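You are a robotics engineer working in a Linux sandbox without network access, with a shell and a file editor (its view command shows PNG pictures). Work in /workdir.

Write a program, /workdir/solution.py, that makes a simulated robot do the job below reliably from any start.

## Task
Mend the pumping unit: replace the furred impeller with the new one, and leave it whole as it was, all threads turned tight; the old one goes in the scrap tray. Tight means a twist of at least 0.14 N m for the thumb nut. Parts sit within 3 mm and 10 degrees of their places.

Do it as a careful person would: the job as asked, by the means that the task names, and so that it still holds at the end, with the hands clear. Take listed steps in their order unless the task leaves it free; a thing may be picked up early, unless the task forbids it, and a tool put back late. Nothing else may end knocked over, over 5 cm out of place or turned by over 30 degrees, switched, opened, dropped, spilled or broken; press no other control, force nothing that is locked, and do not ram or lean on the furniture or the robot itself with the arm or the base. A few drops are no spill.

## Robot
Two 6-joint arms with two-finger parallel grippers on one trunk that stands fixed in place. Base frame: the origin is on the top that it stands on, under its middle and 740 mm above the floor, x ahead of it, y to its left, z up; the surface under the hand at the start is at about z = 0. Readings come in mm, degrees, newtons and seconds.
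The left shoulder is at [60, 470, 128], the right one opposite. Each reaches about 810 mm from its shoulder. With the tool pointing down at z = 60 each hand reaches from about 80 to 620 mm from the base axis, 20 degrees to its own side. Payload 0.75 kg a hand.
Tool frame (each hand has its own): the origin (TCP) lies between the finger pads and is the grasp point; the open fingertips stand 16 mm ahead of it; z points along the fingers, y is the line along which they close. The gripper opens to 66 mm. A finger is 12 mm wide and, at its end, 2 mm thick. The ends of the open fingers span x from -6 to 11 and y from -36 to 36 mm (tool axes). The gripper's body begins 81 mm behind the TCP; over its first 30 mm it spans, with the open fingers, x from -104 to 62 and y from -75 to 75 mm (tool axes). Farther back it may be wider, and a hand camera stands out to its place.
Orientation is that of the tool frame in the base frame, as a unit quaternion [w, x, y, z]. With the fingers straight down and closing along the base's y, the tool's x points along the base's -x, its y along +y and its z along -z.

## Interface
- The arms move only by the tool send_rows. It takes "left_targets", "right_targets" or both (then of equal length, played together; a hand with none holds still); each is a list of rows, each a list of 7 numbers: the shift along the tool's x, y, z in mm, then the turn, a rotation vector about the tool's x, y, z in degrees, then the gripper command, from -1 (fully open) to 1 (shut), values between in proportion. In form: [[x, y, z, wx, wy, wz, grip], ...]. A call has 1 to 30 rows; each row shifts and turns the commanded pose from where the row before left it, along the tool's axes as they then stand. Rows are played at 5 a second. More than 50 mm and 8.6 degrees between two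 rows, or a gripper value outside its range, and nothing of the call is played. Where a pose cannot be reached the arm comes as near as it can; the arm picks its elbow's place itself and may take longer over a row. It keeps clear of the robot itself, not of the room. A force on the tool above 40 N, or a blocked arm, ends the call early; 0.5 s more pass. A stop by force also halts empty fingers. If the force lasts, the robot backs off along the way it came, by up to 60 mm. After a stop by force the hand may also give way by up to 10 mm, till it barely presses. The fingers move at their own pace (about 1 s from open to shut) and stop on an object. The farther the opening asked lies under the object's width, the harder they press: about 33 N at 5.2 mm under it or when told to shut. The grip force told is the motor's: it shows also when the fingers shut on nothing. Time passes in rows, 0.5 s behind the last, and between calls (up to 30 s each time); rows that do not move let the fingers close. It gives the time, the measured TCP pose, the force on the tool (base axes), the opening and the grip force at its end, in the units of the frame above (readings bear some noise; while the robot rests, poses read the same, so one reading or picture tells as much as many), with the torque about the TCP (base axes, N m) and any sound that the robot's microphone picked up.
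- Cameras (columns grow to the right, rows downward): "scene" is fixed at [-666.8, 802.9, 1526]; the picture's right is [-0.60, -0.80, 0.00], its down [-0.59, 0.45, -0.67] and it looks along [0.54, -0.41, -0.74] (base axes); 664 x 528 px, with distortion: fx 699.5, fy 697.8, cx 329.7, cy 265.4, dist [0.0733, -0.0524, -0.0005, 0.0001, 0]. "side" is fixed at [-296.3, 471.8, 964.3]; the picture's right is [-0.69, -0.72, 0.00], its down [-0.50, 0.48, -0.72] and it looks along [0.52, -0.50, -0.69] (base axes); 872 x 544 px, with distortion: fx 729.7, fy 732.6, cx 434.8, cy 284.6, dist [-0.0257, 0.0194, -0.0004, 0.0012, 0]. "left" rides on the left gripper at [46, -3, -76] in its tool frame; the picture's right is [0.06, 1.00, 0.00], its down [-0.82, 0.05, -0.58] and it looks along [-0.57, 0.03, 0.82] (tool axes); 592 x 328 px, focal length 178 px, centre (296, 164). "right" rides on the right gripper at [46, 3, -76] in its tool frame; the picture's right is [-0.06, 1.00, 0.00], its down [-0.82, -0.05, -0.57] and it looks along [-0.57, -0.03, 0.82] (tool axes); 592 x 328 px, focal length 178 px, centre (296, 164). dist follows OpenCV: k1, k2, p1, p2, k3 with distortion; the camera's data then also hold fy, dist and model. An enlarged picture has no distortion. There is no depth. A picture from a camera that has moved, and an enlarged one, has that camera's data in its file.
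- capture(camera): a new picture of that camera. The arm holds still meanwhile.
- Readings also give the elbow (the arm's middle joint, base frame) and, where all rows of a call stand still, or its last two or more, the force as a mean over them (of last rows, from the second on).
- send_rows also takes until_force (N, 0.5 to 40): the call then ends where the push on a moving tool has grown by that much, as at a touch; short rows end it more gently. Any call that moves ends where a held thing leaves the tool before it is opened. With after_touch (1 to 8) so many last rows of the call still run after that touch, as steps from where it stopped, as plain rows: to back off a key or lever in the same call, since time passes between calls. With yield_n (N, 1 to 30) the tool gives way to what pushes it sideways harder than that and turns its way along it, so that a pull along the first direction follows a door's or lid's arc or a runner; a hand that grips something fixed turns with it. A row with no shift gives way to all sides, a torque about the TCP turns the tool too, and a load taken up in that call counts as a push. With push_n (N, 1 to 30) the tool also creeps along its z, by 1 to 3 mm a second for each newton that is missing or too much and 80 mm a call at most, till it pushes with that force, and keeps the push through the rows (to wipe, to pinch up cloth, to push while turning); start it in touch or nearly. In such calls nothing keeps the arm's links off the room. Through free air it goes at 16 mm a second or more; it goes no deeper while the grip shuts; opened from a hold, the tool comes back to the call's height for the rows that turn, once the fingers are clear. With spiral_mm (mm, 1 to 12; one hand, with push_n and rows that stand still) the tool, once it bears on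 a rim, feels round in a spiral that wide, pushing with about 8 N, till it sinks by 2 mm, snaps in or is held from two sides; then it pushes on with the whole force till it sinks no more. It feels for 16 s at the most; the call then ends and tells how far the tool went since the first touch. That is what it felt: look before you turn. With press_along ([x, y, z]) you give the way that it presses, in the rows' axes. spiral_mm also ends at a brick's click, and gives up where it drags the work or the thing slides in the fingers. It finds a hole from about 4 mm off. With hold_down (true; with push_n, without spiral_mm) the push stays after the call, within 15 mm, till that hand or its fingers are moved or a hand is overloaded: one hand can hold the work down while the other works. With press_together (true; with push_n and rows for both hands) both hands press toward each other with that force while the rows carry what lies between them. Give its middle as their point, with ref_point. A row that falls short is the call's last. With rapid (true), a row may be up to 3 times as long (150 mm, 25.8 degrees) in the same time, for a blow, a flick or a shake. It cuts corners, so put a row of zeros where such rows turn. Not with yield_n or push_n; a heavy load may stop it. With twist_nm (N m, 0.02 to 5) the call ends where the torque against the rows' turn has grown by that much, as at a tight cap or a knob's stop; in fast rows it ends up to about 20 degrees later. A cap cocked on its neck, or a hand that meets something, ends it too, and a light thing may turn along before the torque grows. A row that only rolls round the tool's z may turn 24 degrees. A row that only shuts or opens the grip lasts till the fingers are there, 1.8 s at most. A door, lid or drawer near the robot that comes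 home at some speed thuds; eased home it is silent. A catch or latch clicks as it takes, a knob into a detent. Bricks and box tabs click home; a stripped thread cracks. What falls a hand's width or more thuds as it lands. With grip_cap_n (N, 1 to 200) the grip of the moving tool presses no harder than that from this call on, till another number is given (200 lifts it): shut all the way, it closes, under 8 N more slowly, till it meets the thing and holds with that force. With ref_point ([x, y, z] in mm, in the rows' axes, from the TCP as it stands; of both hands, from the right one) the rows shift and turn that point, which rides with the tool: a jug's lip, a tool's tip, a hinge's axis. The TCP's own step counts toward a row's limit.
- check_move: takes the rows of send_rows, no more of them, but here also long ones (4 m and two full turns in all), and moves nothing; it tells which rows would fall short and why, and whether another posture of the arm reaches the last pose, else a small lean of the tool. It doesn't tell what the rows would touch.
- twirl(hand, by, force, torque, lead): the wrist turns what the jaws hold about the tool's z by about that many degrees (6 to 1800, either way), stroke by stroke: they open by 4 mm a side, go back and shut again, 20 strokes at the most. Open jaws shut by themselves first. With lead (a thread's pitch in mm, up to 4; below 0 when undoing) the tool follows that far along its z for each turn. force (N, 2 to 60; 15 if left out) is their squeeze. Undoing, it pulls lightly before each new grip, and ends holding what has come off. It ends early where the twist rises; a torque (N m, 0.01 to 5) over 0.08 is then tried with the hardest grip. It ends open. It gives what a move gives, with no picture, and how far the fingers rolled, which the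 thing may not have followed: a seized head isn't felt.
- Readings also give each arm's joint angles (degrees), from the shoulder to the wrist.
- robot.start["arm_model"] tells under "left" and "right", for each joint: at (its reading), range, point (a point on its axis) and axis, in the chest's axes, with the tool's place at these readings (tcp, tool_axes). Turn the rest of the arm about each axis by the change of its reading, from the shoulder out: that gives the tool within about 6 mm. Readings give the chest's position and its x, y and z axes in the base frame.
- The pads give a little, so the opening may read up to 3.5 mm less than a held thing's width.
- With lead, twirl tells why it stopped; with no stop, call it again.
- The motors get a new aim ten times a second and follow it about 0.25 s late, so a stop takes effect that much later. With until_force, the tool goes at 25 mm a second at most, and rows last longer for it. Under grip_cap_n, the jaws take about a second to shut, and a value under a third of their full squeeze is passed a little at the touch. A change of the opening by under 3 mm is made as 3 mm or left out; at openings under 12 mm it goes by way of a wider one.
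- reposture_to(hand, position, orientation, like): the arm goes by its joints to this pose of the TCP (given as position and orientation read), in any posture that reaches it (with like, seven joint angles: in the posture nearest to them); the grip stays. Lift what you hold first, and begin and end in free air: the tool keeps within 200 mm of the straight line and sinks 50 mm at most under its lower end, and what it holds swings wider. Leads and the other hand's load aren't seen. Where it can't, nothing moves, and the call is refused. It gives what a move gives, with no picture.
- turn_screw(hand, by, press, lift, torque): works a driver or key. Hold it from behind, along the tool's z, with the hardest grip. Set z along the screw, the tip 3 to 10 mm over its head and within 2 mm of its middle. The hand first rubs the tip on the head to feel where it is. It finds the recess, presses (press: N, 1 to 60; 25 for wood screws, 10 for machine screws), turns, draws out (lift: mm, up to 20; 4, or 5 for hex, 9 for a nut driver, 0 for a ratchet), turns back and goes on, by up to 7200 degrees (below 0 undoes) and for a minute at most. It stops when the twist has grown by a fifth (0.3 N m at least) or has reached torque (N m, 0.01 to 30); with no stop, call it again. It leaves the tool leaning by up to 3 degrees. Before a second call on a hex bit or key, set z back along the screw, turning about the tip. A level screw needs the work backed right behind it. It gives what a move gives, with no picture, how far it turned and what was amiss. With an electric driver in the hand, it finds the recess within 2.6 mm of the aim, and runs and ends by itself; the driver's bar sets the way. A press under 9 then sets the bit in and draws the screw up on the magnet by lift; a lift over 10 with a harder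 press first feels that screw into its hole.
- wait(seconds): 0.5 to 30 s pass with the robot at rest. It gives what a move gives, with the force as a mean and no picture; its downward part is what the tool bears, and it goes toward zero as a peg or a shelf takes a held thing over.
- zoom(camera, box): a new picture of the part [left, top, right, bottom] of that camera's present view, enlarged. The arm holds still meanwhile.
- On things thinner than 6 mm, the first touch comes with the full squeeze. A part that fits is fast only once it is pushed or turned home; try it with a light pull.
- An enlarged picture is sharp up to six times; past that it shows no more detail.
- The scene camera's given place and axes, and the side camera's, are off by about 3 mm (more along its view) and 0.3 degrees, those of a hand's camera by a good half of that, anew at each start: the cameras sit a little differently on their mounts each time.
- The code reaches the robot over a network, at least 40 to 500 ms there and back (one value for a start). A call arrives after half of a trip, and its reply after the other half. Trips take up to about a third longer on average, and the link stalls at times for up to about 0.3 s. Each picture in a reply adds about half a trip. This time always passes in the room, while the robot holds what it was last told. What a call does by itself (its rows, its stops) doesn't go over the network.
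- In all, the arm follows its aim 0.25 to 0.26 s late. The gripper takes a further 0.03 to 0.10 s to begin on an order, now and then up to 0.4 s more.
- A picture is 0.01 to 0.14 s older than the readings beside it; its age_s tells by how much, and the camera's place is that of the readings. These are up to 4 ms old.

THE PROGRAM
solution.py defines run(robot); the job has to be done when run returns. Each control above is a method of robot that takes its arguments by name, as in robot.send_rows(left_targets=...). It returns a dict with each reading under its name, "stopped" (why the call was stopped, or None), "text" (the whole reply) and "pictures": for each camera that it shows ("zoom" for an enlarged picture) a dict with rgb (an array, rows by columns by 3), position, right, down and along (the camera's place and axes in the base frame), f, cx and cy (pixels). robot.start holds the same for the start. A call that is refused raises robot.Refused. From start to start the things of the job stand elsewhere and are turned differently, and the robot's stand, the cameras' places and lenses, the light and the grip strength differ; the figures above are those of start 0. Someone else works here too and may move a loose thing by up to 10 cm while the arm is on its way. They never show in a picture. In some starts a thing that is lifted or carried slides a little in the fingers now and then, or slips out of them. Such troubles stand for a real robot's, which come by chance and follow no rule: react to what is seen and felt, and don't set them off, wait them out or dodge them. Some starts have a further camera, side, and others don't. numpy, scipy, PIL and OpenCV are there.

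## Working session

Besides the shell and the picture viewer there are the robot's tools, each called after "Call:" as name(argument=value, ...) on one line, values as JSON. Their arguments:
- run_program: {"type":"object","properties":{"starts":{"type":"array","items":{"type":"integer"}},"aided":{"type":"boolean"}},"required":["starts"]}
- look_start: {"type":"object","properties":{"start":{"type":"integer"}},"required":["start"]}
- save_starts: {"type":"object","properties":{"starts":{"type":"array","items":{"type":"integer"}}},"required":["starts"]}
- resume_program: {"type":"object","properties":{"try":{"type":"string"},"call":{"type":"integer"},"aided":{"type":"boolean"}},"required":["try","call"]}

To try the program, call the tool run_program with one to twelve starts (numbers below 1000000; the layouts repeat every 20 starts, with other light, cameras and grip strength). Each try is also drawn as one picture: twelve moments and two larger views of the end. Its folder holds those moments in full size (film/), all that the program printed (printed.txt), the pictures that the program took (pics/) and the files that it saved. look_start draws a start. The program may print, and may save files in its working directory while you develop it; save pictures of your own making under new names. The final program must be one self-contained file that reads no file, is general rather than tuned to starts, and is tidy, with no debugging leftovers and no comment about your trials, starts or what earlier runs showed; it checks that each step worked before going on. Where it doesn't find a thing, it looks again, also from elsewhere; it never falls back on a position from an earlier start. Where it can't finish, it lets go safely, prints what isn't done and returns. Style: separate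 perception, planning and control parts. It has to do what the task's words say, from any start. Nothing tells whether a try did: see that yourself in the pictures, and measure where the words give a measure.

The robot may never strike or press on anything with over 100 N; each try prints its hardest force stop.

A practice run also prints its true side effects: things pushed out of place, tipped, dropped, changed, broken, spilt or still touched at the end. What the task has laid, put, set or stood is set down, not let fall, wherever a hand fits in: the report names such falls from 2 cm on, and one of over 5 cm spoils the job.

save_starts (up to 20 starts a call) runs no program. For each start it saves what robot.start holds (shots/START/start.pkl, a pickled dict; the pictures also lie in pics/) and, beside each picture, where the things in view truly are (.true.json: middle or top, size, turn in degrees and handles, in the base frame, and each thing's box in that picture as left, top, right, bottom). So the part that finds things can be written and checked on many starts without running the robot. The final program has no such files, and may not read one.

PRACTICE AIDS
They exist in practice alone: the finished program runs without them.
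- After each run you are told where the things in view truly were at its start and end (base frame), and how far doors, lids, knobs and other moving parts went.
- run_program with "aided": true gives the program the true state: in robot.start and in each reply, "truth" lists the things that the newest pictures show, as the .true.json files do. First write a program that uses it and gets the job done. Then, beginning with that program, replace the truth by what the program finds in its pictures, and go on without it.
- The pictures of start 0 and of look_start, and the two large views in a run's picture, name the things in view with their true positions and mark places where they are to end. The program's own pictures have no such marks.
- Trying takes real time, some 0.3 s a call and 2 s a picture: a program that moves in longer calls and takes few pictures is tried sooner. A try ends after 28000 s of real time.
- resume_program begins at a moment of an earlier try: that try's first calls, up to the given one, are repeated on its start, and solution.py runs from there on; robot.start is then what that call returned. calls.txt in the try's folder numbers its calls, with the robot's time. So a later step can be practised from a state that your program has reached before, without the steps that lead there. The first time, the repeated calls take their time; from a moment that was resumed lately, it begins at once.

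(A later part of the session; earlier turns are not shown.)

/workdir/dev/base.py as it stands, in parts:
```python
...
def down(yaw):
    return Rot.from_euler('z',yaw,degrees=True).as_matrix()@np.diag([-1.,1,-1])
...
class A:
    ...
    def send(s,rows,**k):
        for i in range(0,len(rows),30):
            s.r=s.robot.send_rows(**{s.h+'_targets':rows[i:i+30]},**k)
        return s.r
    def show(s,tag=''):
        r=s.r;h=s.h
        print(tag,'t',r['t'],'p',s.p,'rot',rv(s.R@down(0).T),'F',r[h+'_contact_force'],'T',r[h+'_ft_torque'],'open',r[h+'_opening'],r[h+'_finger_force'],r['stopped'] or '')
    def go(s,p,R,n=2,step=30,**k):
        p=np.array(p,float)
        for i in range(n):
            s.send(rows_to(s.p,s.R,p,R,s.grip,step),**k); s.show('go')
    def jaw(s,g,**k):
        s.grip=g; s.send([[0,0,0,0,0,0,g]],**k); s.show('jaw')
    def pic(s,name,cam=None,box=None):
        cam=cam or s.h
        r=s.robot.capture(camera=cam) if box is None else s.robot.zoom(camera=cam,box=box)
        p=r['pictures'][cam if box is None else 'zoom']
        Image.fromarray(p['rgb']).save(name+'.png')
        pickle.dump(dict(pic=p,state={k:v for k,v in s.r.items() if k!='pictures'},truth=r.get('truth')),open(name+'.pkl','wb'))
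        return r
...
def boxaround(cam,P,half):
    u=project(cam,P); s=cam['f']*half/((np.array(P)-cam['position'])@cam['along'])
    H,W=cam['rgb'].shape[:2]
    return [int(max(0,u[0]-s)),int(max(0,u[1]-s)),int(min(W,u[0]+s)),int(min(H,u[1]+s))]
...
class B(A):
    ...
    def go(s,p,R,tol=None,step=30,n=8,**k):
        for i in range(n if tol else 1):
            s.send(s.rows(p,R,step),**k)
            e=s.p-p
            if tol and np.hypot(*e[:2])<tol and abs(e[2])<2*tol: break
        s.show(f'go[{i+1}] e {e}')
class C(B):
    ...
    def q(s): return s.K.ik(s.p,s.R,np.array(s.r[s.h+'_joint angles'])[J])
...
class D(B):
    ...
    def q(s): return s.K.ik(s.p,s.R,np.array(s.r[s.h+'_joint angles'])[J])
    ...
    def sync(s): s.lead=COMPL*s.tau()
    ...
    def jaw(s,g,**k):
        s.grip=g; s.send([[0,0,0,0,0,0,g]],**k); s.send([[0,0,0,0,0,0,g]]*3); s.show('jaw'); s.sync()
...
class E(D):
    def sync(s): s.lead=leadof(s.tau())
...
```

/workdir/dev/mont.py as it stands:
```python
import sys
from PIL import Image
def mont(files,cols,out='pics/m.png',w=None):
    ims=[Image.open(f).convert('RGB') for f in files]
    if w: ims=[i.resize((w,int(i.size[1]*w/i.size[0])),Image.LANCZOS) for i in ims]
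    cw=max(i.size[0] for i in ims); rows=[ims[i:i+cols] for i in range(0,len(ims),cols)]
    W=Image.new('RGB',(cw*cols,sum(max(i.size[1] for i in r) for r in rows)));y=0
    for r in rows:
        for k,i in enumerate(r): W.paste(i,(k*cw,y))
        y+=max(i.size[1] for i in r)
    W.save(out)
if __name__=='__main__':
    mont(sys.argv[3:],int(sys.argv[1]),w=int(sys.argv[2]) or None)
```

Call:
resume_program(try="025_start9", call=335, aided=true)

```text
start 9: the program ran to its end; ended at 761 s after 58 calls; force stops 0; side effects: none; picture: runs/026_start9/film.png
truly, at the start (base frame, mm): new impeller middle [187.0, -16.0, 11.0], turned -19.0 degrees; inlet cover middle [300.0, 100.0, 166.0], turned -90.0 degrees; strainer middle [300.0, 100.0, 168.0], turned -90.0 degrees; scrap top [322.0, -190.0, 4.0], turned -61.0 degrees; leaflet middle [489.0, 454.0, 133.0], turned -95.0 degrees; scrap tray middle [322.0, -190.0, 13.0], turned -61.0 degrees
truly, at the end (base frame, mm): new impeller middle [300.0, 100.0, 153.0], turned -1.0 degrees; thumb nut middle [300.0, 100.0, 170.0], turned -92.0 degrees; inlet cover middle [300.0, 100.0, 167.0], turned -91.0 degrees; strainer middle [300.0, 100.0, 169.0], turned -93.0 degrees; furred impeller middle [131.0, 112.0, 11.0], turned -122.0 degrees; scrap top [322.0, -190.0, 4.0], turned -61.0 degrees; scrap tray middle [322.0, -190.0, 13.0], turned -61.0 degrees
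5.3 
go e [ 0.3 -0.5 -3.3] [ 0.91  0.46 -0.02] t 735.8 p [300.8  98.2 258.7] rot [0.11 0.46 0.69] F [8.0, -10.6, 4.8] T [0.19, 0.19, 0.0] open 32.8 24.6 
trim [-0.3  0.5] t 735.8 p [300.8  98.2 258.7] rot [0.11 0.46 0.69] F [8.0, -10.6, 4.8] T [0.19, 0.19, 0.0] open 32.8 24.6 
TRUTH new impeller [300.0, 100.0, 153.0] y-1.0 t0; thumb nut [300.0, 100.0, 170.0] y-92.0 t0; inlet cover [300.0, 100.0, 167.0] y-91.0 t0; strainer [301.0, 100.0, 221.0] y-92.0 t1; furred impeller [131.0, 112.0, 11.0] y-122.0 t0
go e [-1.3  1.1 -2.5] [ 0.11  0.12 -0.01] t 738.7 p [298.5  99.3 247.5] rot [-0.69  0.11  0.69] F [7.1, -10.2, 5.0] T [0.24, 0.09, -0.04] open 32.8 24.6 
trim [ 1.3 -1.1] [ 0.5 -0. ] t 740.5 p [299.3  98.2 247.1] rot [-1.15 -0.23  0.69] F [7.5, -9.8, 5.0] T [0.16, 0.19, 0.0] open 32.8 24.7 
go e [-1.1  0.5  0.5] [0.22 0.35 0.1 ] t 745.1 p [298.7  98.7 215.5] rot [-0.57  0.34  0.8 ] F [5.5, -9.1, 3.2] T [0.19, 0.22, -0.03] open 32.8 24.5 
{'name': 'strainer', 'centre': [300.0, 100.0, 178.0], 'size': [86.0, 86.0, 68.0], 'yaw': -91.0, 'tilt': 1, 'foot_top_z': [144.0, 213.0]}
push t 747.5 p [298.5  99.3 206.6] rot [-1.15 -0.11  0.8 ] F [2.4, -4.2, 4.9] T [0.07, 0.11, -0.01] open 32.8 24.7 
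{'name': 'strainer', 'centre': [300.0, 100.0, 169.0], 'size': [86.0, 86.0, 68.0], 'yaw': -91.0, 'tilt': 0, 'foot_top_z': [135.0, 204.0]}
push t 749.9 p [298.3  99.6 206.3] rot [-2.06 -0.69  0.8 ] F [5.0, -5.6, 14.6] T [0.41, 0.32, 0.0] open 32.8 24.5 
{'name': 'strainer', 'centre': [300.0, 100.0, 169.0], 'size': [86.0, 86.0, 68.0], 'yaw': -92.0, 'tilt': 1, 'foot_top_z': [134.0, 204.0]}
push t 752.3 p [297.4 100.7 207. ] rot [-3.09 -1.37  0.8 ] F [2.7, -2.2, 24.6] T [0.98, 0.62, -0.03] open 32.8 24.6 
{'name': 'strainer', 'centre': [299.0, 101.0, 170.0], 'size': [86.0, 86.0, 68.0], 'yaw': -92.0, 'tilt': 2, 'foot_top_z': [133.0, 206.0]}
go e [ 0.6 -0.6  3.9] [-0.92 -0.47 -0.35] t 754.3 p [298.  100.1 210.9] rot [-1.72 -0.46  0.34] F [-5.9, 8.7, -5.0] T [-0.24, -0.14, 0.01] open 32.8 24.7 
jaw t 758.4 p [297.5 100.8 211.4] rot [-1.49 -0.34  0.46] F [-3.0, 4.1, -3.4] T [-0.2, -0.11, -0.01] open 65.5 0.2 
go e [ 0.1 -1.6 -1.2] [-0.12 -0.   -0.01] t 760.6 p [300.6  97.1 288.8] rot [-0.92  0.    0.69] F [-6.9, 9.4, -7.3] T [-0.25, -0.14, -0.02] open 65.5 0.0 
TRUTH new impeller [300.0, 100.0, 153.0] y-1.0 t0; thumb nut [300.0, 100.0, 170.0] y-92.0 t0; inlet cover [300.0, 100.0, 167.0] y-91.0 t0; strainer [300.0, 100.0, 169.0] y-93.0 t0; furred impeller [131.0, 112.0, 11.0] y-122.0 t0
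```

```bash
cd /workdir; cut -c1-170 runs/026_start9/printed.txt | sed -n '5,30p';  python3 dev/mont.py 3 620 runs/026_start9/{k0,k1,k1s,k2,k3,k4,k4s,k5}.png && echo ok; python3 -c "
import json;print(json.load(open('runs/026_start9/pics/'+sorted(__import__('os').listdir('runs/026_start9/pics'))[0])))"
```

```text
go e [-1.  -1.1 -1.6] [-0.23 -0.35 -0.12] t 659.5 p [191.  221.9 248.4] rot [-1.03 -0.34  0.57] F [3.6, -6.1, 2.7] T [-0.06, 0.01, -0.04] open 65.9 0.1 
go e [-0.2  0.9  3.1] [ 0.11 -0.23  0.1 ] t 662.4 p [191.8 223.9  83.1] rot [-0.69 -0.23  0.8 ] F [-0.2, -0.2, 2.9] T [0.22, 0.15, 0.03] open 65.9 0.1 
go e [-1.   2.9 -0.7] [0.34 0.35 0.1 ] t 666.2 p [191.  225.9  25.3] rot [-0.46  0.34  0.8 ] F [-0.1, -1.7, 4.4] T [0.26, 0.08, -0.03] open 65.9 0.1 
trim [ 1.5 -2.6] [ 0.2 -1.2] [ 0.1 -0.5] t 669.8 p [192.4 223.8  24.5] rot [-1.15  0.11  0.8 ] F [-0.9, 1.5, 5.6] T [0.14, 0.15, 0.02] open 65.9 0.0 
jaw t 672.8 p [193.2 222.7  25.5] rot [-1.38 -0.23  0.69] F [-0.1, 2.8, 8.9] T [-0.02, 0.1, -0.03] open 57.3 22.1 
go e [-1.   1.2  0.6] [-1.03 -0.46  0.33] t 676.1 p [191.  224.2 250.6] rot [-1.83 -0.46  1.03] F [-0.8, 0.5, -4.2] T [-0.22, -0.16, 0.06] open 57.3 21.3 
go e [ 2.1 -0.8 -0.6] [0.23 0.23 0.33] t 679.0 p [302.6  97.9 249.4] rot [-0.57  0.23  1.03] F [-6.4, 8.2, -6.5] T [-0.23, -0.13, 0.01] open 57.3 21.9 
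go e [ 1.   0.8 -2.9] [ 0.68  0.46 -0.13] t 681.0 p [301.5  99.5 197.1] rot [-0.11  0.46  0.57] F [6.9, -10.1, 3.3] T [0.21, 0.19, 0.03] open 57.3 22.2 
trim [-1.  -0.8] [-1.  -0.8] [ 0.2 -0.1] t 684.7 p [300.3  98.8 197.4] rot [-0.23  0.46  0.46] F [5.2, -6.4, 1.6] T [0.13, 0.17, 0.04] open 57.3 22.5 
TRUTH new impeller [300.0, 100.0, 153.0] y-1.0 t0; thumb nut [300.0, 100.0, 170.0] y-92.0 t0; inlet cover [300.0, 93.0, 188.0] y-92.0 t11; strainer [300.0, 260.0, 34.0] y
go e [-1.  -0.2 -2.6] [ 0.34  0.12 -0.13] t 687.7 p [299.3 105.6 188.4] rot [-0.46  0.11  0.57] F [5.4, -9.3, 2.9] T [0.2, 0.23, 0.02] open 57.3 22.3 
trim [1.  0.2] [1. 0.] [ 0.5 -0.6] t 693.2 p [301.1 105.2 189.3] rot [-1.03 -0.23  0.57] F [5.9, -8.6, 1.8] T [0.18, 0.19, 0.05] open 57.3 22.1 
push t 696.3 p [302.2 105.1 180.8] rot [-1.95 -0.92  0.46] F [4.7, -7.6, 6.8] T [0.04, 0.17, 0.01] open 57.3 22.0 
{'name': 'inlet cover', 'centre': [302.0, 99.0, 172.0], 'size': [72.0, 70.0, 24.0], 'yaw': -91.0, 'tilt': 9, 'foot_top_z': [154.0, 189.0]}
push t 698.8 p [301.9 105.4 180.2] rot [-2.75 -1.37  0.46] F [1.4, -4.1, 13.3] T [-0.03, 0.12, -0.03] open 57.3 22.0 
{'name': 'inlet cover', 'centre': [302.0, 99.0, 171.0], 'size': [72.0, 70.0, 24.0], 'yaw': -91.0, 'tilt': 8, 'foot_top_z': [154.0, 188.0]}
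push t 701.2 p [301.4 105.7 179.1] rot [-4.13 -2.18  0.46] F [-1.9, 3.8, 25.3] T [-0.26, 0.3, -0.09] open 57.3 21.4 
{'name': 'inlet cover', 'centre': [302.0, 99.0, 170.0], 'size': [72.0, 70.0, 24.0], 'yaw': -91.0, 'tilt': 7, 'foot_top_z': [153.0, 188.0]}
go e [ 1.5 -1.7  9.2] [-1.71 -1.16  0.11] t 703.2 p [302.9 104.  188.3] rot [-2.52 -1.15  0.8 ] F [-6.3, 8.0, -4.5] T [-0.25, -0.11, -0.01] open 57.3 22.5 
jaw t 706.2 p [302.8 104.3 188.4] rot [-2.41 -1.15  0.8 ] F [1.3, -1.4, 1.5] T [0.18, 0.18, 0.01] open 65.9 0.1 
go e [ 1.2 -1.1 -1.6] [0.23 0.   0.1 ] t 708.5 p [301.7  97.6 248.4] rot [-0.57  0.    0.8 ] F [-5.6, 9.0, -5.7] T [-0.24, -0.14, -0.02] open 65.9 0.0 
TRUTH new impeller [300.0, 100.0, 153.0] y-1.0 t0; thumb nut [300.0, 100.0, 170.0] y-92.0 t0; inlet cover [300.0, 100.0, 167.0] y-91.0 t0; strainer [300.0, 260.0, 34.0] y
go e [-1.4  0.6  1.8] [-0.58  0.34  0.1 ] t 711.9 p [298.6 258.6 251.8] rot [-1.38  0.34  0.8 ] F [5.7, -5.3, 4.2] T [0.14, 0.23, 0.02] open 65.9 0.0 
go e [ 0.8 -0.8  1.7] [-0.12  0.11 -0.13] t 714.6 p [300.8 257.2 131.7] rot [-0.92  0.11  0.57] F [0.7, -1.3, 4.0] T [0.14, 0.27, 0.04] open 65.9 0.0 
go e [-1.1  1.  -1.4] [ 0.11  0.23 -0.01] t 718.4 p [298.9 259.   70.6] rot [-0.69  0.23  0.69] F [0.3, 0.3, 12.8] T [0.62, 0.25, 0.04] open 65.9 0.0 
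trim [ 1.6 -0.7] [ 1.2 -0.7] [ 1.1 -0.7] t 723.9 p [299.4 259.   70.6] rot [-0.69  0.    1.38] F [-1.5, -1.0, 14.9] T [0.62, 0.33, 0.11] open 65.9 0.1 
ok
{'position': [143.8, 222.0, 159.3], 'right': [-0.0743, 0.9971, -0.0125], 'down': [0.8137, 0.0679, 0.5773], 'along': [0.5765, 0.0328, -0.8165], 'f': 449.0, 'cx': 296.0, 'cy': 312.9, 'age_s': 0.02}
```

View /workdir/pics/m.png

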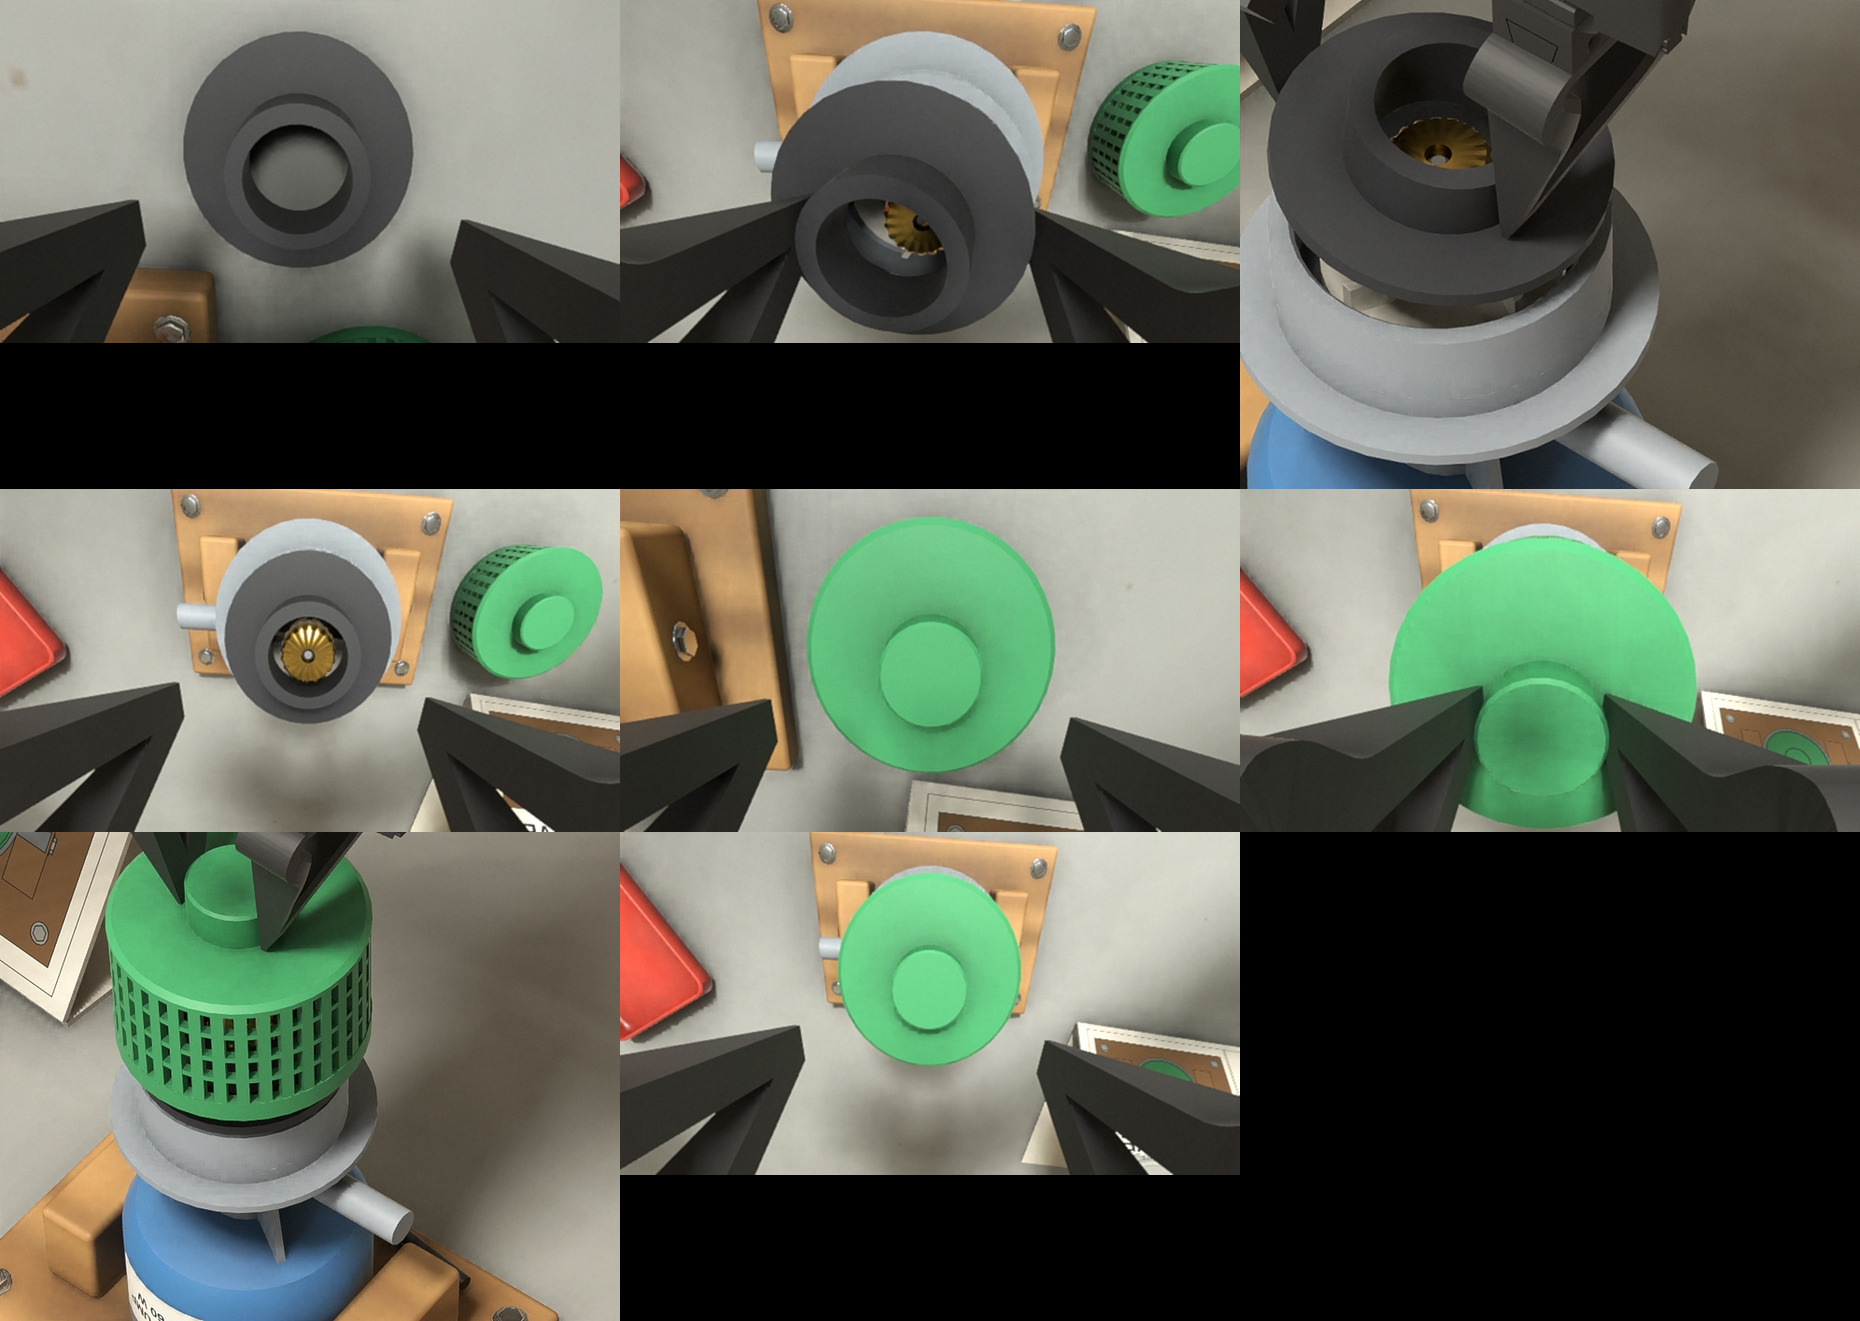

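```bash
cd /workdir; head -6 runs/022_start9/printed.txt | cut -c1-200; cat > dev/e21.py <<'E'
def run(robot):
    a=E(robot,'left'); a.sync(); a.show('0')
    a.r=robot.wait(seconds=1); a.show('wait'); print(a.r['text'])
    a.send([[0,0,0,0,0,0,1]]*4); a.show('still')
    a.send([[0,0,0,0,0,0,1]]*4); a.show('still')
    a.jaw(.1); a.show('open')
    a.go([300,98.7,200],a.R,step=5); a.go([300,98.7,260],a.R)
    print(robot.check_move(left_targets=[[0,0,0,0,0,0,0]])['text'])
    print(robot.check_move(left_targets=[[-400,0,0,0,0,0,0]])['text'])
    R=down(0); q=Rot.from_matrix(R).as_quat()
    for p in ([300,100,260],[300,100,250],[300,100,260],[302,100,260],[302,102,260],[250,150,260],[300,100,260],[300,100,260]):
        a.r=robot.reposture_to(hand='left',position=p,orientation=[q[3],q[0],q[1],q[2]]); a.show(f'rep {a.p-p}')
    print(a.r['text'])
E
cat dev/base.py dev/e21.py > solution.py
```

```text
relax t 421.3 p [301.4  99.2 170.8] rot [-3.33 -1.49 -0.23] F [0.0, 1.8, 28.1] T [0.7, 0.42, 0.08] open 16.8 32.0 
relax t 422.9 p [301.4  99.2 170.8] rot [-3.33 -1.49 -0.34] F [-3.2, 3.9, 22.7] T [0.41, 0.25, 0.06] open 16.8 32.4 
relax t 424.5 p [301.4  99.2 170.8] rot [-3.33 -1.49 -0.34] F [-4.8, 8.1, 16.0] T [0.07, 0.02, 0.07] open 16.8 32.0 
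jaw t 428.2 p [301.4  99.3 171.2] rot [-3.33 -1.49 -0.34] F [-2.2, 4.3, -2.4] T [-0.2, -0.11, 0.06] open 29.6 0.0 
TRUTH new impeller [300.0, 100.0, 153.0] y0.0 t3; thumb nut [120.0, 203.0, 7.0] y-109.0 t0; inlet cover [192.0, 225.0, 12.0] y-90.0 t0; strainer [300.0, 260.0, 34.0] y-90.0 t0; furred impeller [131.0,
go e [  0.6  -1.1 -19.3] [ 1.82  1.39 -0.02] t 431.0 p [301.4  97.6 180.7] rot [1.03 1.37 0.69] F [-5.7, 6.9, -2.7] T [-0.25, -0.11, 0.02] open 29.6 0.1 
```

Call:
resume_program(try="021_start9", call=223, aided=true)

```text
start 9: the program ran to its end; ended at 444 s after 17 calls; force stops 0; side effects: none; picture: runs/027_start9/film.png
truly, at the start (base frame, mm): new impeller middle [187.0, -16.0, 11.0], turned -19.0 degrees; inlet cover middle [300.0, 100.0, 166.0], turned -90.0 degrees; strainer middle [300.0, 100.0, 168.0], turned -90.0 degrees; scrap top [322.0, -190.0, 4.0], turned -61.0 degrees; leaflet middle [489.0, 454.0, 133.0], turned -95.0 degrees; scrap tray middle [322.0, -190.0, 13.0], turned -61.0 degrees
truly, at the end (base frame, mm): new impeller middle [300.0, 100.0, 153.0], turned 0.0 degrees; thumb nut middle [120.0, 203.0, 7.0], turned -109.0 degrees; inlet cover middle [192.0, 225.0, 12.0], turned -90.0 degrees; strainer middle [300.0, 260.0, 34.0], turned -90.0 degrees; furred impeller middle [131.0, 112.0, 11.0], turned -122.0 degrees; scrap top [322.0, -190.0, 4.0], turned -61.0 degrees; scrap tray middle [322.0, -190.0, 13.0], turned -61.0 degrees; leaflet middle [489.0, 454.0, 133.0], turned -95.0 degrees
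.0] T [0.69, 0.39, 0.04] open 16.8 31.8 
jaw t 428.3 p [301.4  99.3 171.2] rot [-3.21 -1.49 -0.11] F [-2.2, 4.4, -2.4] T [-0.2, -0.12, 0.06] open 29.6 0.0 
open t 428.3 p [301.4  99.3 171.2] rot [-3.21 -1.49 -0.11] F [-2.2, 4.4, -2.4] T [-0.2, -0.12, 0.06] open 29.6 0.0 
go e [ -0.1  -0.5 -16.4] [ 0.69  0.45 -0.35] t 431.2 p [299.9  98.2 183.6] rot [-2.52 -1.03 -0.46] F [-4.4, 5.1, -2.6] T [-0.24, -0.1, 0.01] open 29.6 0.1 
go e [-0.2  0.6  1.4] [ 0.   -0.   -0.11] t 433.5 p [299.8  99.3 261.4] rot [-2.52 -1.03 -0.57] F [-6.1, 8.3, -6.4] T [-0.26, -0.16, -0.02] open 29.6 0.1 
every row is in reach
left hand would fall short: row 1 (row 1: the arm is stretched; short by 287.0 mm and 0.0 degrees; no clear posture reaches the last pose from here)
rep [ 0.2  0.6 -5.5] t 435.3 p [300.2 100.6 254.5] rot [0.34 0.46 0.  ] F [-5.6, 9.8, -7.3] T [-0.26, -0.12, -0.06] open 29.6 0.1 
rep [ 0.6 -0.1 -5.6] t 436.4 p [300.6  99.9 244.4] rot [0.69 0.69 0.  ] F [2.2, -3.1, 5.0] T [0.21, 0.17, -0.02] open 29.6 0.2 
rep [ 0.3  0.2 -6.6] t 437.5 p [300.3 100.2 253.4] rot [0.34 0.46 0.  ] F [-6.0, 9.5, -6.3] T [-0.26, -0.1, 0.03] open 29.6 0.1 
rep [-1.4 -0.3 -6.1] t 438.6 p [300.6  99.7 253.9] rot [0.34 0.46 0.  ] F [-6.0, 9.7, -6.2] T [-0.26, -0.11, -0.02] open 29.6 0.0 
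rep [-0.3 -1.9 -5.7] t 439.6 p [301.7 100.1 254.3] rot [0.34 0.46 0.11] F [-1.7, 2.0, -0.2] T [-0.17, -0.01, -0.02] open 29.6 0.0 
rep [  3.   -3.4 -11.7] t 441.1 p [253.  146.6 248.3] rot [1.6  1.15 0.11] F [5.0, -7.1, 4.6] T [0.21, 0.2, -0.03] open 29.6 0.1 
rep [-1.8 -0.4 -6. ] t 442.7 p [298.2  99.6 254. ] rot [0.34 0.46 0.11] F [-5.6, 9.4, -6.4] T [-0.26, -0.12, 0.01] open 29.6 0.2 
rep [-1.3 -0.5 -6. ] t 443.6 p [298.7  99.5 254. ] rot [0.34 0.46 0.11] F [-5.8, 8.4, -5.2] T [-0.25, -0.08, 0.01] open 29.6 0.1 
t: 443.6
left_position: [298.7, 99.5, 254.0]
left_orientation: [-0.004, -0.001, 1.0, 0.003]
left_contact_force: [-5.8, 8.4, -5.2]
left_ft_torque: [-0.25, -0.08, 0.01]
left_opening: 29.6
left_finger_force: 0.1
left_joint angles: [57.1, 17.9, 0.0, 60.9, 0.2, 101.9, 57.2]
left_elbow: [141.2, 345.0, 395.1]
right_position: [304.8, -180.9, 328.6]
right_orientation: [-0.003, 0.001, 1.0, -0.007]
right_contact_force: [0.6, 0.1, 0.4]
right_ft_torque: [0.01, 0.0, -0.02]
right_opening: 65.9
right_finger_force: 0.1
right_joint angles: [49.9, 8.6, 0.0, 59.3, -0.3, 112.9, 49.8]
right_elbow: [127.0, -391.0, 415.9]
chest position: [-0.1, -0.1, 127.9]
chest axes: [[1.0, 0.0, 0.0], [0.0, 1.0, 0.0], [0.0, 0.0, 1.0]]
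```

```bash
cd /workdir; grep -v "^left_\|^right_\|^chest\|^t:" runs/027_start9/printed.txt | head -6 | cut -c1-200
```

```text
0 t 419.7 p [301.4  99.1 170.7] rot [-3.21 -1.37 -0.11] F [-0.1, 2.9, 30.0] T [0.72, 0.45, 0.02] open 16.8 31.5 
wait t 421.5 p [301.4  99.1 170.7] rot [-3.21 -1.37 -0.11] F [-1.0, 2.2, 29.4] T [0.75, 0.39, 0.03] open 16.8 32.0 
still t 423.1 p [301.4  99.1 170.7] rot [-3.33 -1.49 -0.11] F [-1.0, 3.0, 28.9] T [0.7, 0.39, 0.03] open 16.8 31.8 
still t 424.7 p [301.4  99.1 170.7] rot [-3.33 -1.49 -0.11] F [-2.3, 3.5, 29.0] T [0.69, 0.39, 0.04] open 16.8 31.8 
jaw t 428.3 p [301.4  99.3 171.2] rot [-3.21 -1.49 -0.11] F [-2.2, 4.4, -2.4] T [-0.2, -0.12, 0.06] open 29.6 0.0 
open t 428.3 p [301.4  99.3 171.2] rot [-3.21 -1.49 -0.11] F [-2.2, 4.4, -2.4] T [-0.2, -0.12, 0.06] open 29.6 0.0 
```

```bash
cd /workdir; python3 - <<'E'
import json,pickle,numpy as np
for s in range(20):
    T={t['name']:t for t in json.load(open(f'shots/{s}/pics/000_scene.true.json'))['things']}
    st=pickle.load(open(f'shots/{s}/start.pkl','rb'))
    d=lambda p:(int(np.hypot(p[0]-60,p[1]-470)),int(np.hypot(p[0]-60,p[1]+470)))
    o=[]
    for n in ('strainer','new impeller','scrap tray','leaflet'):
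        t=T.get(n)
        o.append('none' if not t else f"{int(t['centre'][0]):4d},{int(t['centre'][1]):4d} y{int(t['yaw']):4d} "+(str(d(t['centre'])) if n!='leaflet' else ''))
    print(s,' | '.join(o),np.round(st['left_position']).astype(int),np.round(st['right_position']).astype(int))
print(st['arm_model']['left']['range'], st['arm_model']['left']['point'], st['arm_model']['left']['tcp'])
E
```

```text
0  250,   0 y -90 (506, 506) |  332,-177 y  -7 (701, 399) |  282,-312 y -79 (812, 272) |  431, 332 y -85  [300 470 326] [ 238 -345  387]
1  250, 100 y -90 (415, 600) |  271, 243 y -50 (309, 743) | none |  495, 480 y -75  [281 216 330] [ 301 -470  326]
2  200,  50 y -90 (442, 538) |   94,-108 y -62 (578, 363) |  264,-276 y -60 (773, 281) |  516, 339 y -97  [300 470 357] [ 242 -342  360]
3  200, 100 y -90 (395, 586) |  136, -87 y  81 (562, 390) |  318,-160 y -65 (680, 403) |  446, 476 y-101  [300 470 326] [ 292 -201  330]
4  200, 100 y -90 (395, 586) |  258, -75 y -55 (579, 441) |  281,-236 y -83 (739, 321) |  404, 398 y -88  [300 471 326] [ 278 -220  330]
5  150,  50 y -90 (429, 527) |  286,   6 y  38 (516, 526) |   69,-218 y -76 (688, 252) |  453, 352 y -97  [300 470 326] [ 329 -338  330]
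6  300, 100 y -90 (441, 618) |  183,  89 y  50 (400, 572) |  313,-129 y -92 (650, 424) | none [262 124 329] [ 265 -118  328]
7  300,  50 y -90 (483, 572) |  155,  48 y 123 (432, 526) |  375,-221 y-110 (759, 401) |  487, 462 y -84  [300 470 327] [ 293 -200  329]
8  200,   0 y -90 (490, 490) |  118,-172 y -97 (644, 303) |  233,-327 y -73 (815, 224) |  416, 348 y -82  [300 470 328] [ 289 -394  331]
9  300, 100 y -90 (441, 618) |  187, -16 y -19 (502, 471) |  322,-190 y -61 (710, 383) |  489, 454 y -95  [301 470 327] [ 305 -181  329]
10  200, 100 y -90 (395, 586) |  283, -71 y -70 (585, 457) |   99,-193 y -63 (664, 279) |  524, 327 y -99  [300 470 326] [ 285 -211  330]
11  200, 100 y -90 (395, 586) |  153, -71 y-135 (548, 409) |  205,-198 y -87 (683, 308) |  461, 378 y -90  [300 470 327] [ 314 -276  330]
12  150,   0 y -90 (478, 478) |  140,-221 y-125 (695, 261) |  289,-251 y -94 (756, 316) |  424, 301 y -89  [300 470 326] [ 328 -464  353]
13  250, -50 y -90 (553, 460) |  345, -74 y 129 (614, 487) |  164,-258 y-121 (735, 236) | none [300 471 326] [ 323 -360  330]
14  250,   0 y -90 (506, 506) |   81,-151 y -93 (621, 319) |  328,-334 y-100 (847, 300) | none [300 471 326] [ 274 -316  372]
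15  300, 100 y -90 (441, 618) |  143, -32 y-115 (508, 445) |  225,-186 y-121 (676, 328) |  506, 315 y -81  [279  83 328] [ 285 -210  330]
16  150,  50 y -90 (429, 527) |  216, -93 y-138 (584, 408) |   79,-266 y -78 (736, 204) |  456, 231 y-101  [300 470 326] [ 289 -303  330]
17  300,  50 y -90 (483, 572) |  236,-114 y -34 (609, 397) |  392,-151 y-111 (704, 460) |  493, 420 y-105  [300 470 326] [ 316 -275  330]
18  250,   0 y -90 (506, 506) |  212,-176 y -13 (663, 330) |  304,-290 y -96 (798, 303) |  439, 155 y -89  [301 470 327] [ 283 -309  330]
19  200, 100 y -90 (395, 586) |  267, -39 y 128 (549, 478) |  301,-166 y -88 (680, 387) | none [276  89 328] [ 309 -174  329]
[[-175.0, 175.0], [-104.0, 70.0], [0.0, 0.0], [2.0, 178.0], [-175.0, 175.0], [-105.0, 126.0], [-175.0, 175.0]] [[60.0, 470.0, -48.0], [60.0, 470.0, 0.0], [60.0, 470.0, 0.0], [151.1, 309.8, 244.1], [235.7, 161.3, 348.0], [277.9, 87.0, 399.9], [277.2, 88.2, 295.1]] [276.6, 89.3, 200.2]
```

```bash
cd /workdir; python3 dev/mont.py 4 480 $(for s in 0 1 2 3 5 6 7 10 12 13 14 15 16 17 18 19; do echo shots/$s/pics/000_scene.png; done) && echo ok
```

```text
ok
```

View /workdir/pics/m.png

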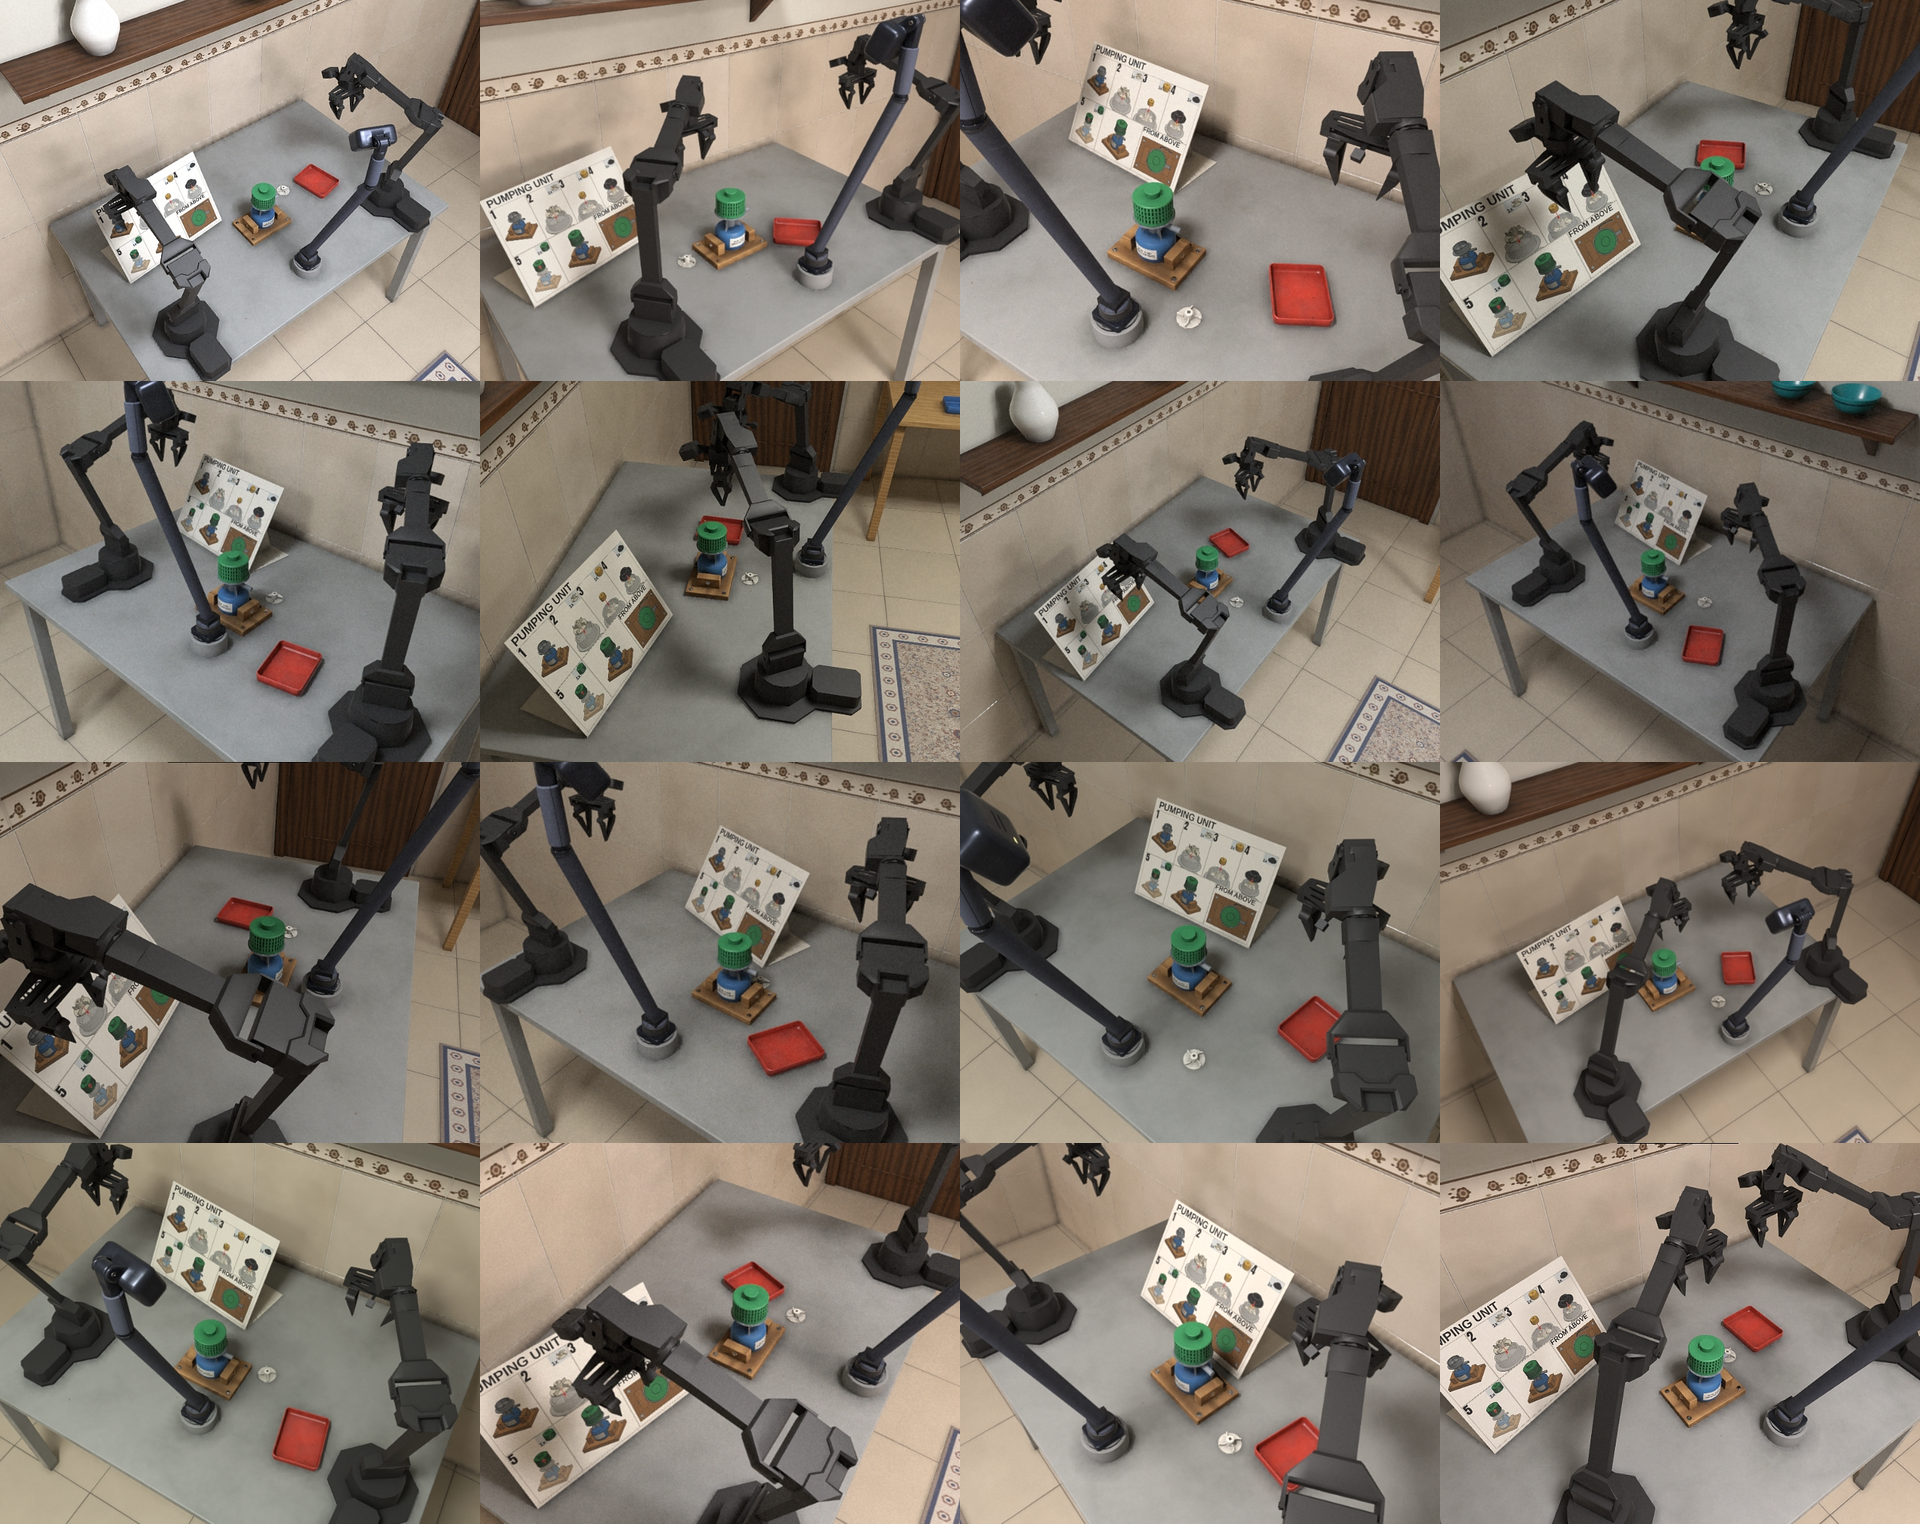

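```bash
cd /workdir; cat > dev/e22.py <<'E'
def run(robot):
    a=E(robot,'right'); a.sync()
    cam=robot.start['pictures']['scene']; print(cam['position'])
    P=np.array([300,-200,200.])
    d=cam['position']-P; az=np.degrees(np.arctan2(d[1],d[0]))
    for k,y in enumerate((az-180,az-90,az+90-360,az-135)):
        y=(y+180)%360-180
        a.go(P,down(y)); print(y)
        a.pic(f'gr{k}','scene',boxaround(cam,P+[0,0,100],170))
        a.pic(f'gs{k}','side',boxaround(robot.start['pictures']['side'],P+[0,0,100],170))
E
cat dev/base.py dev/e22.py > solution.py; python3 - <<'E'
import pickle
for s in range(20):
    st=pickle.load(open(f'/workdir/shots/{s}/start.pkl','rb')); print(s,st['pictures']['scene']['position'],st['pictures']['side']['position'])
E
```

```text
0 [-666.8  802.9 1526. ] [-296.3  471.8  964.3]
1 [-719.4  885.7  915.8] [-1267.4  1385.   1431. ]
2 [-437.  -463.6  869.6] [-130.5  804.4  869.6]
3 [-197.9  896.2  884.9] [-370.8 -396.6  871.9]
4 [-408.4 1032.2 1015.7] [-348.3 -576.2  697.1]
5 [-713.  -760.   897.5] [-1255.  -1327.   1338.8]
6 [  85.8 1244.8 1069.1] [-271.2 -373.5  849.6]
7 [-524.2 1219.5 1468.1] [-225.2  768.   949.3]
8 [-172.4 -540.   997.3] [-464.5  672.  1276.9]
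9 [-256.9 -356.5  978.4] [-579.4 -747.9 1530.8]
10 [-856.9 -830.8 1278.3] [-418.8 -423.5  825.9]
11 [-244.4 -376.6  954.9] [-186.   664.   954.9]
12 [-51.  770.6 808.3] [-685.3 1138.5 1247.3]
13 [-608.5 -626.4  906.6] [ 57.1 589.3 958.1]
14 [-307.7 -468.6 1001.6] [-363.5  474.9 1001.6]
15 [-693.   679.7 1539.1] [-147.1  567.9  953.7]
16 [-506.5 -424.6 1237.5] [-1027.   -840.5  1064.7]
17 [-34.5 740.2 957.9] [-245.  1194.5 1516.3]
18 [-177.1 -539.4  916.1] [-248.2  610.9  916.1]
19 [-288.2  529.2  913.5] [-693.8  839.  1462.9]
```

Call:
run_program(starts=[13], aided=true)

```text
start 13: the program ran to its end; ended at 27 s after 13 calls; force stops 0; side effects: none; picture: runs/028_start13/film.png
truly, at the start (base frame, mm): new impeller middle [345.0, -74.0, 11.0], turned 129.0 degrees; inlet cover middle [250.0, -50.0, 166.0], turned -90.0 degrees; strainer middle [250.0, -50.0, 168.0], turned -90.0 degrees; scrap top [164.0, -258.0, 4.0], turned -121.0 degrees; scrap tray middle [164.0, -258.0, 13.0], turned -121.0 degrees
truly, at the end (base frame, mm): new impeller middle [345.0, -74.0, 11.0], turned 129.0 degrees; inlet cover middle [250.0, -50.0, 166.0], turned -90.0 degrees; strainer middle [250.0, -50.0, 168.0], turned -90.0 degrees; scrap top [164.0, -258.0, 4.0], turned -121.0 degrees; scrap tray middle [164.0, -258.0, 13.0], turned -121.0 degrees; leaflet middle [561.0, 126.0, 133.0], turned -108.0 degrees
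[-608.5 -626.4  906.6]
go e [ 1.3 -0.9 -0.3] [-0.45 -0.1   0.04] t 3.0 p [ 301.3 -200.9  199.7] rot [-0.46  0.   25.18] F [1.6, 1.1, 4.6] T [-0.15, 0.15, -0.02] open 66.1 0.0 
25.14278168063447
go e [-1.9  1.2 -3.7] [-0.35  0.09  0.02] t 9.3 p [ 298.1 -198.8  196.3] rot [ -0.14   0.41 115.16] F [5.5, 7.2, 3.3] T [-0.17, 0.05, 0.03] open 66.1 0.3 
115.14278168063447
go e [-0.8  0.2 -1.5] [ -0.2   -0.31 -71.24] t 17.2 p [ 299.2 -199.8  198.5] rot [  -0.     -0.44 -136.1 ] F [0.1, 1.9, -2.9] T [-0.09, 0.06, -0.02] open 66.1 0.1 
-64.85721831936553
go e [-1.2  1.4  2. ] [ 0.04 -0.25  0.32] t 25.9 p [ 298.8 -198.6  202. ] rot [-0.12 -0.24 70.46] F [0.7, -0.1, -3.2] T [-0.14, 0.11, 0.0] open 66.1 0.1 
70.14278168063447
```

```bash
cd /workdir; python3 dev/mont.py 4 480 runs/028_start13/gr?.png runs/028_start13/gs?.png && echo ok
```

```text
ok
```

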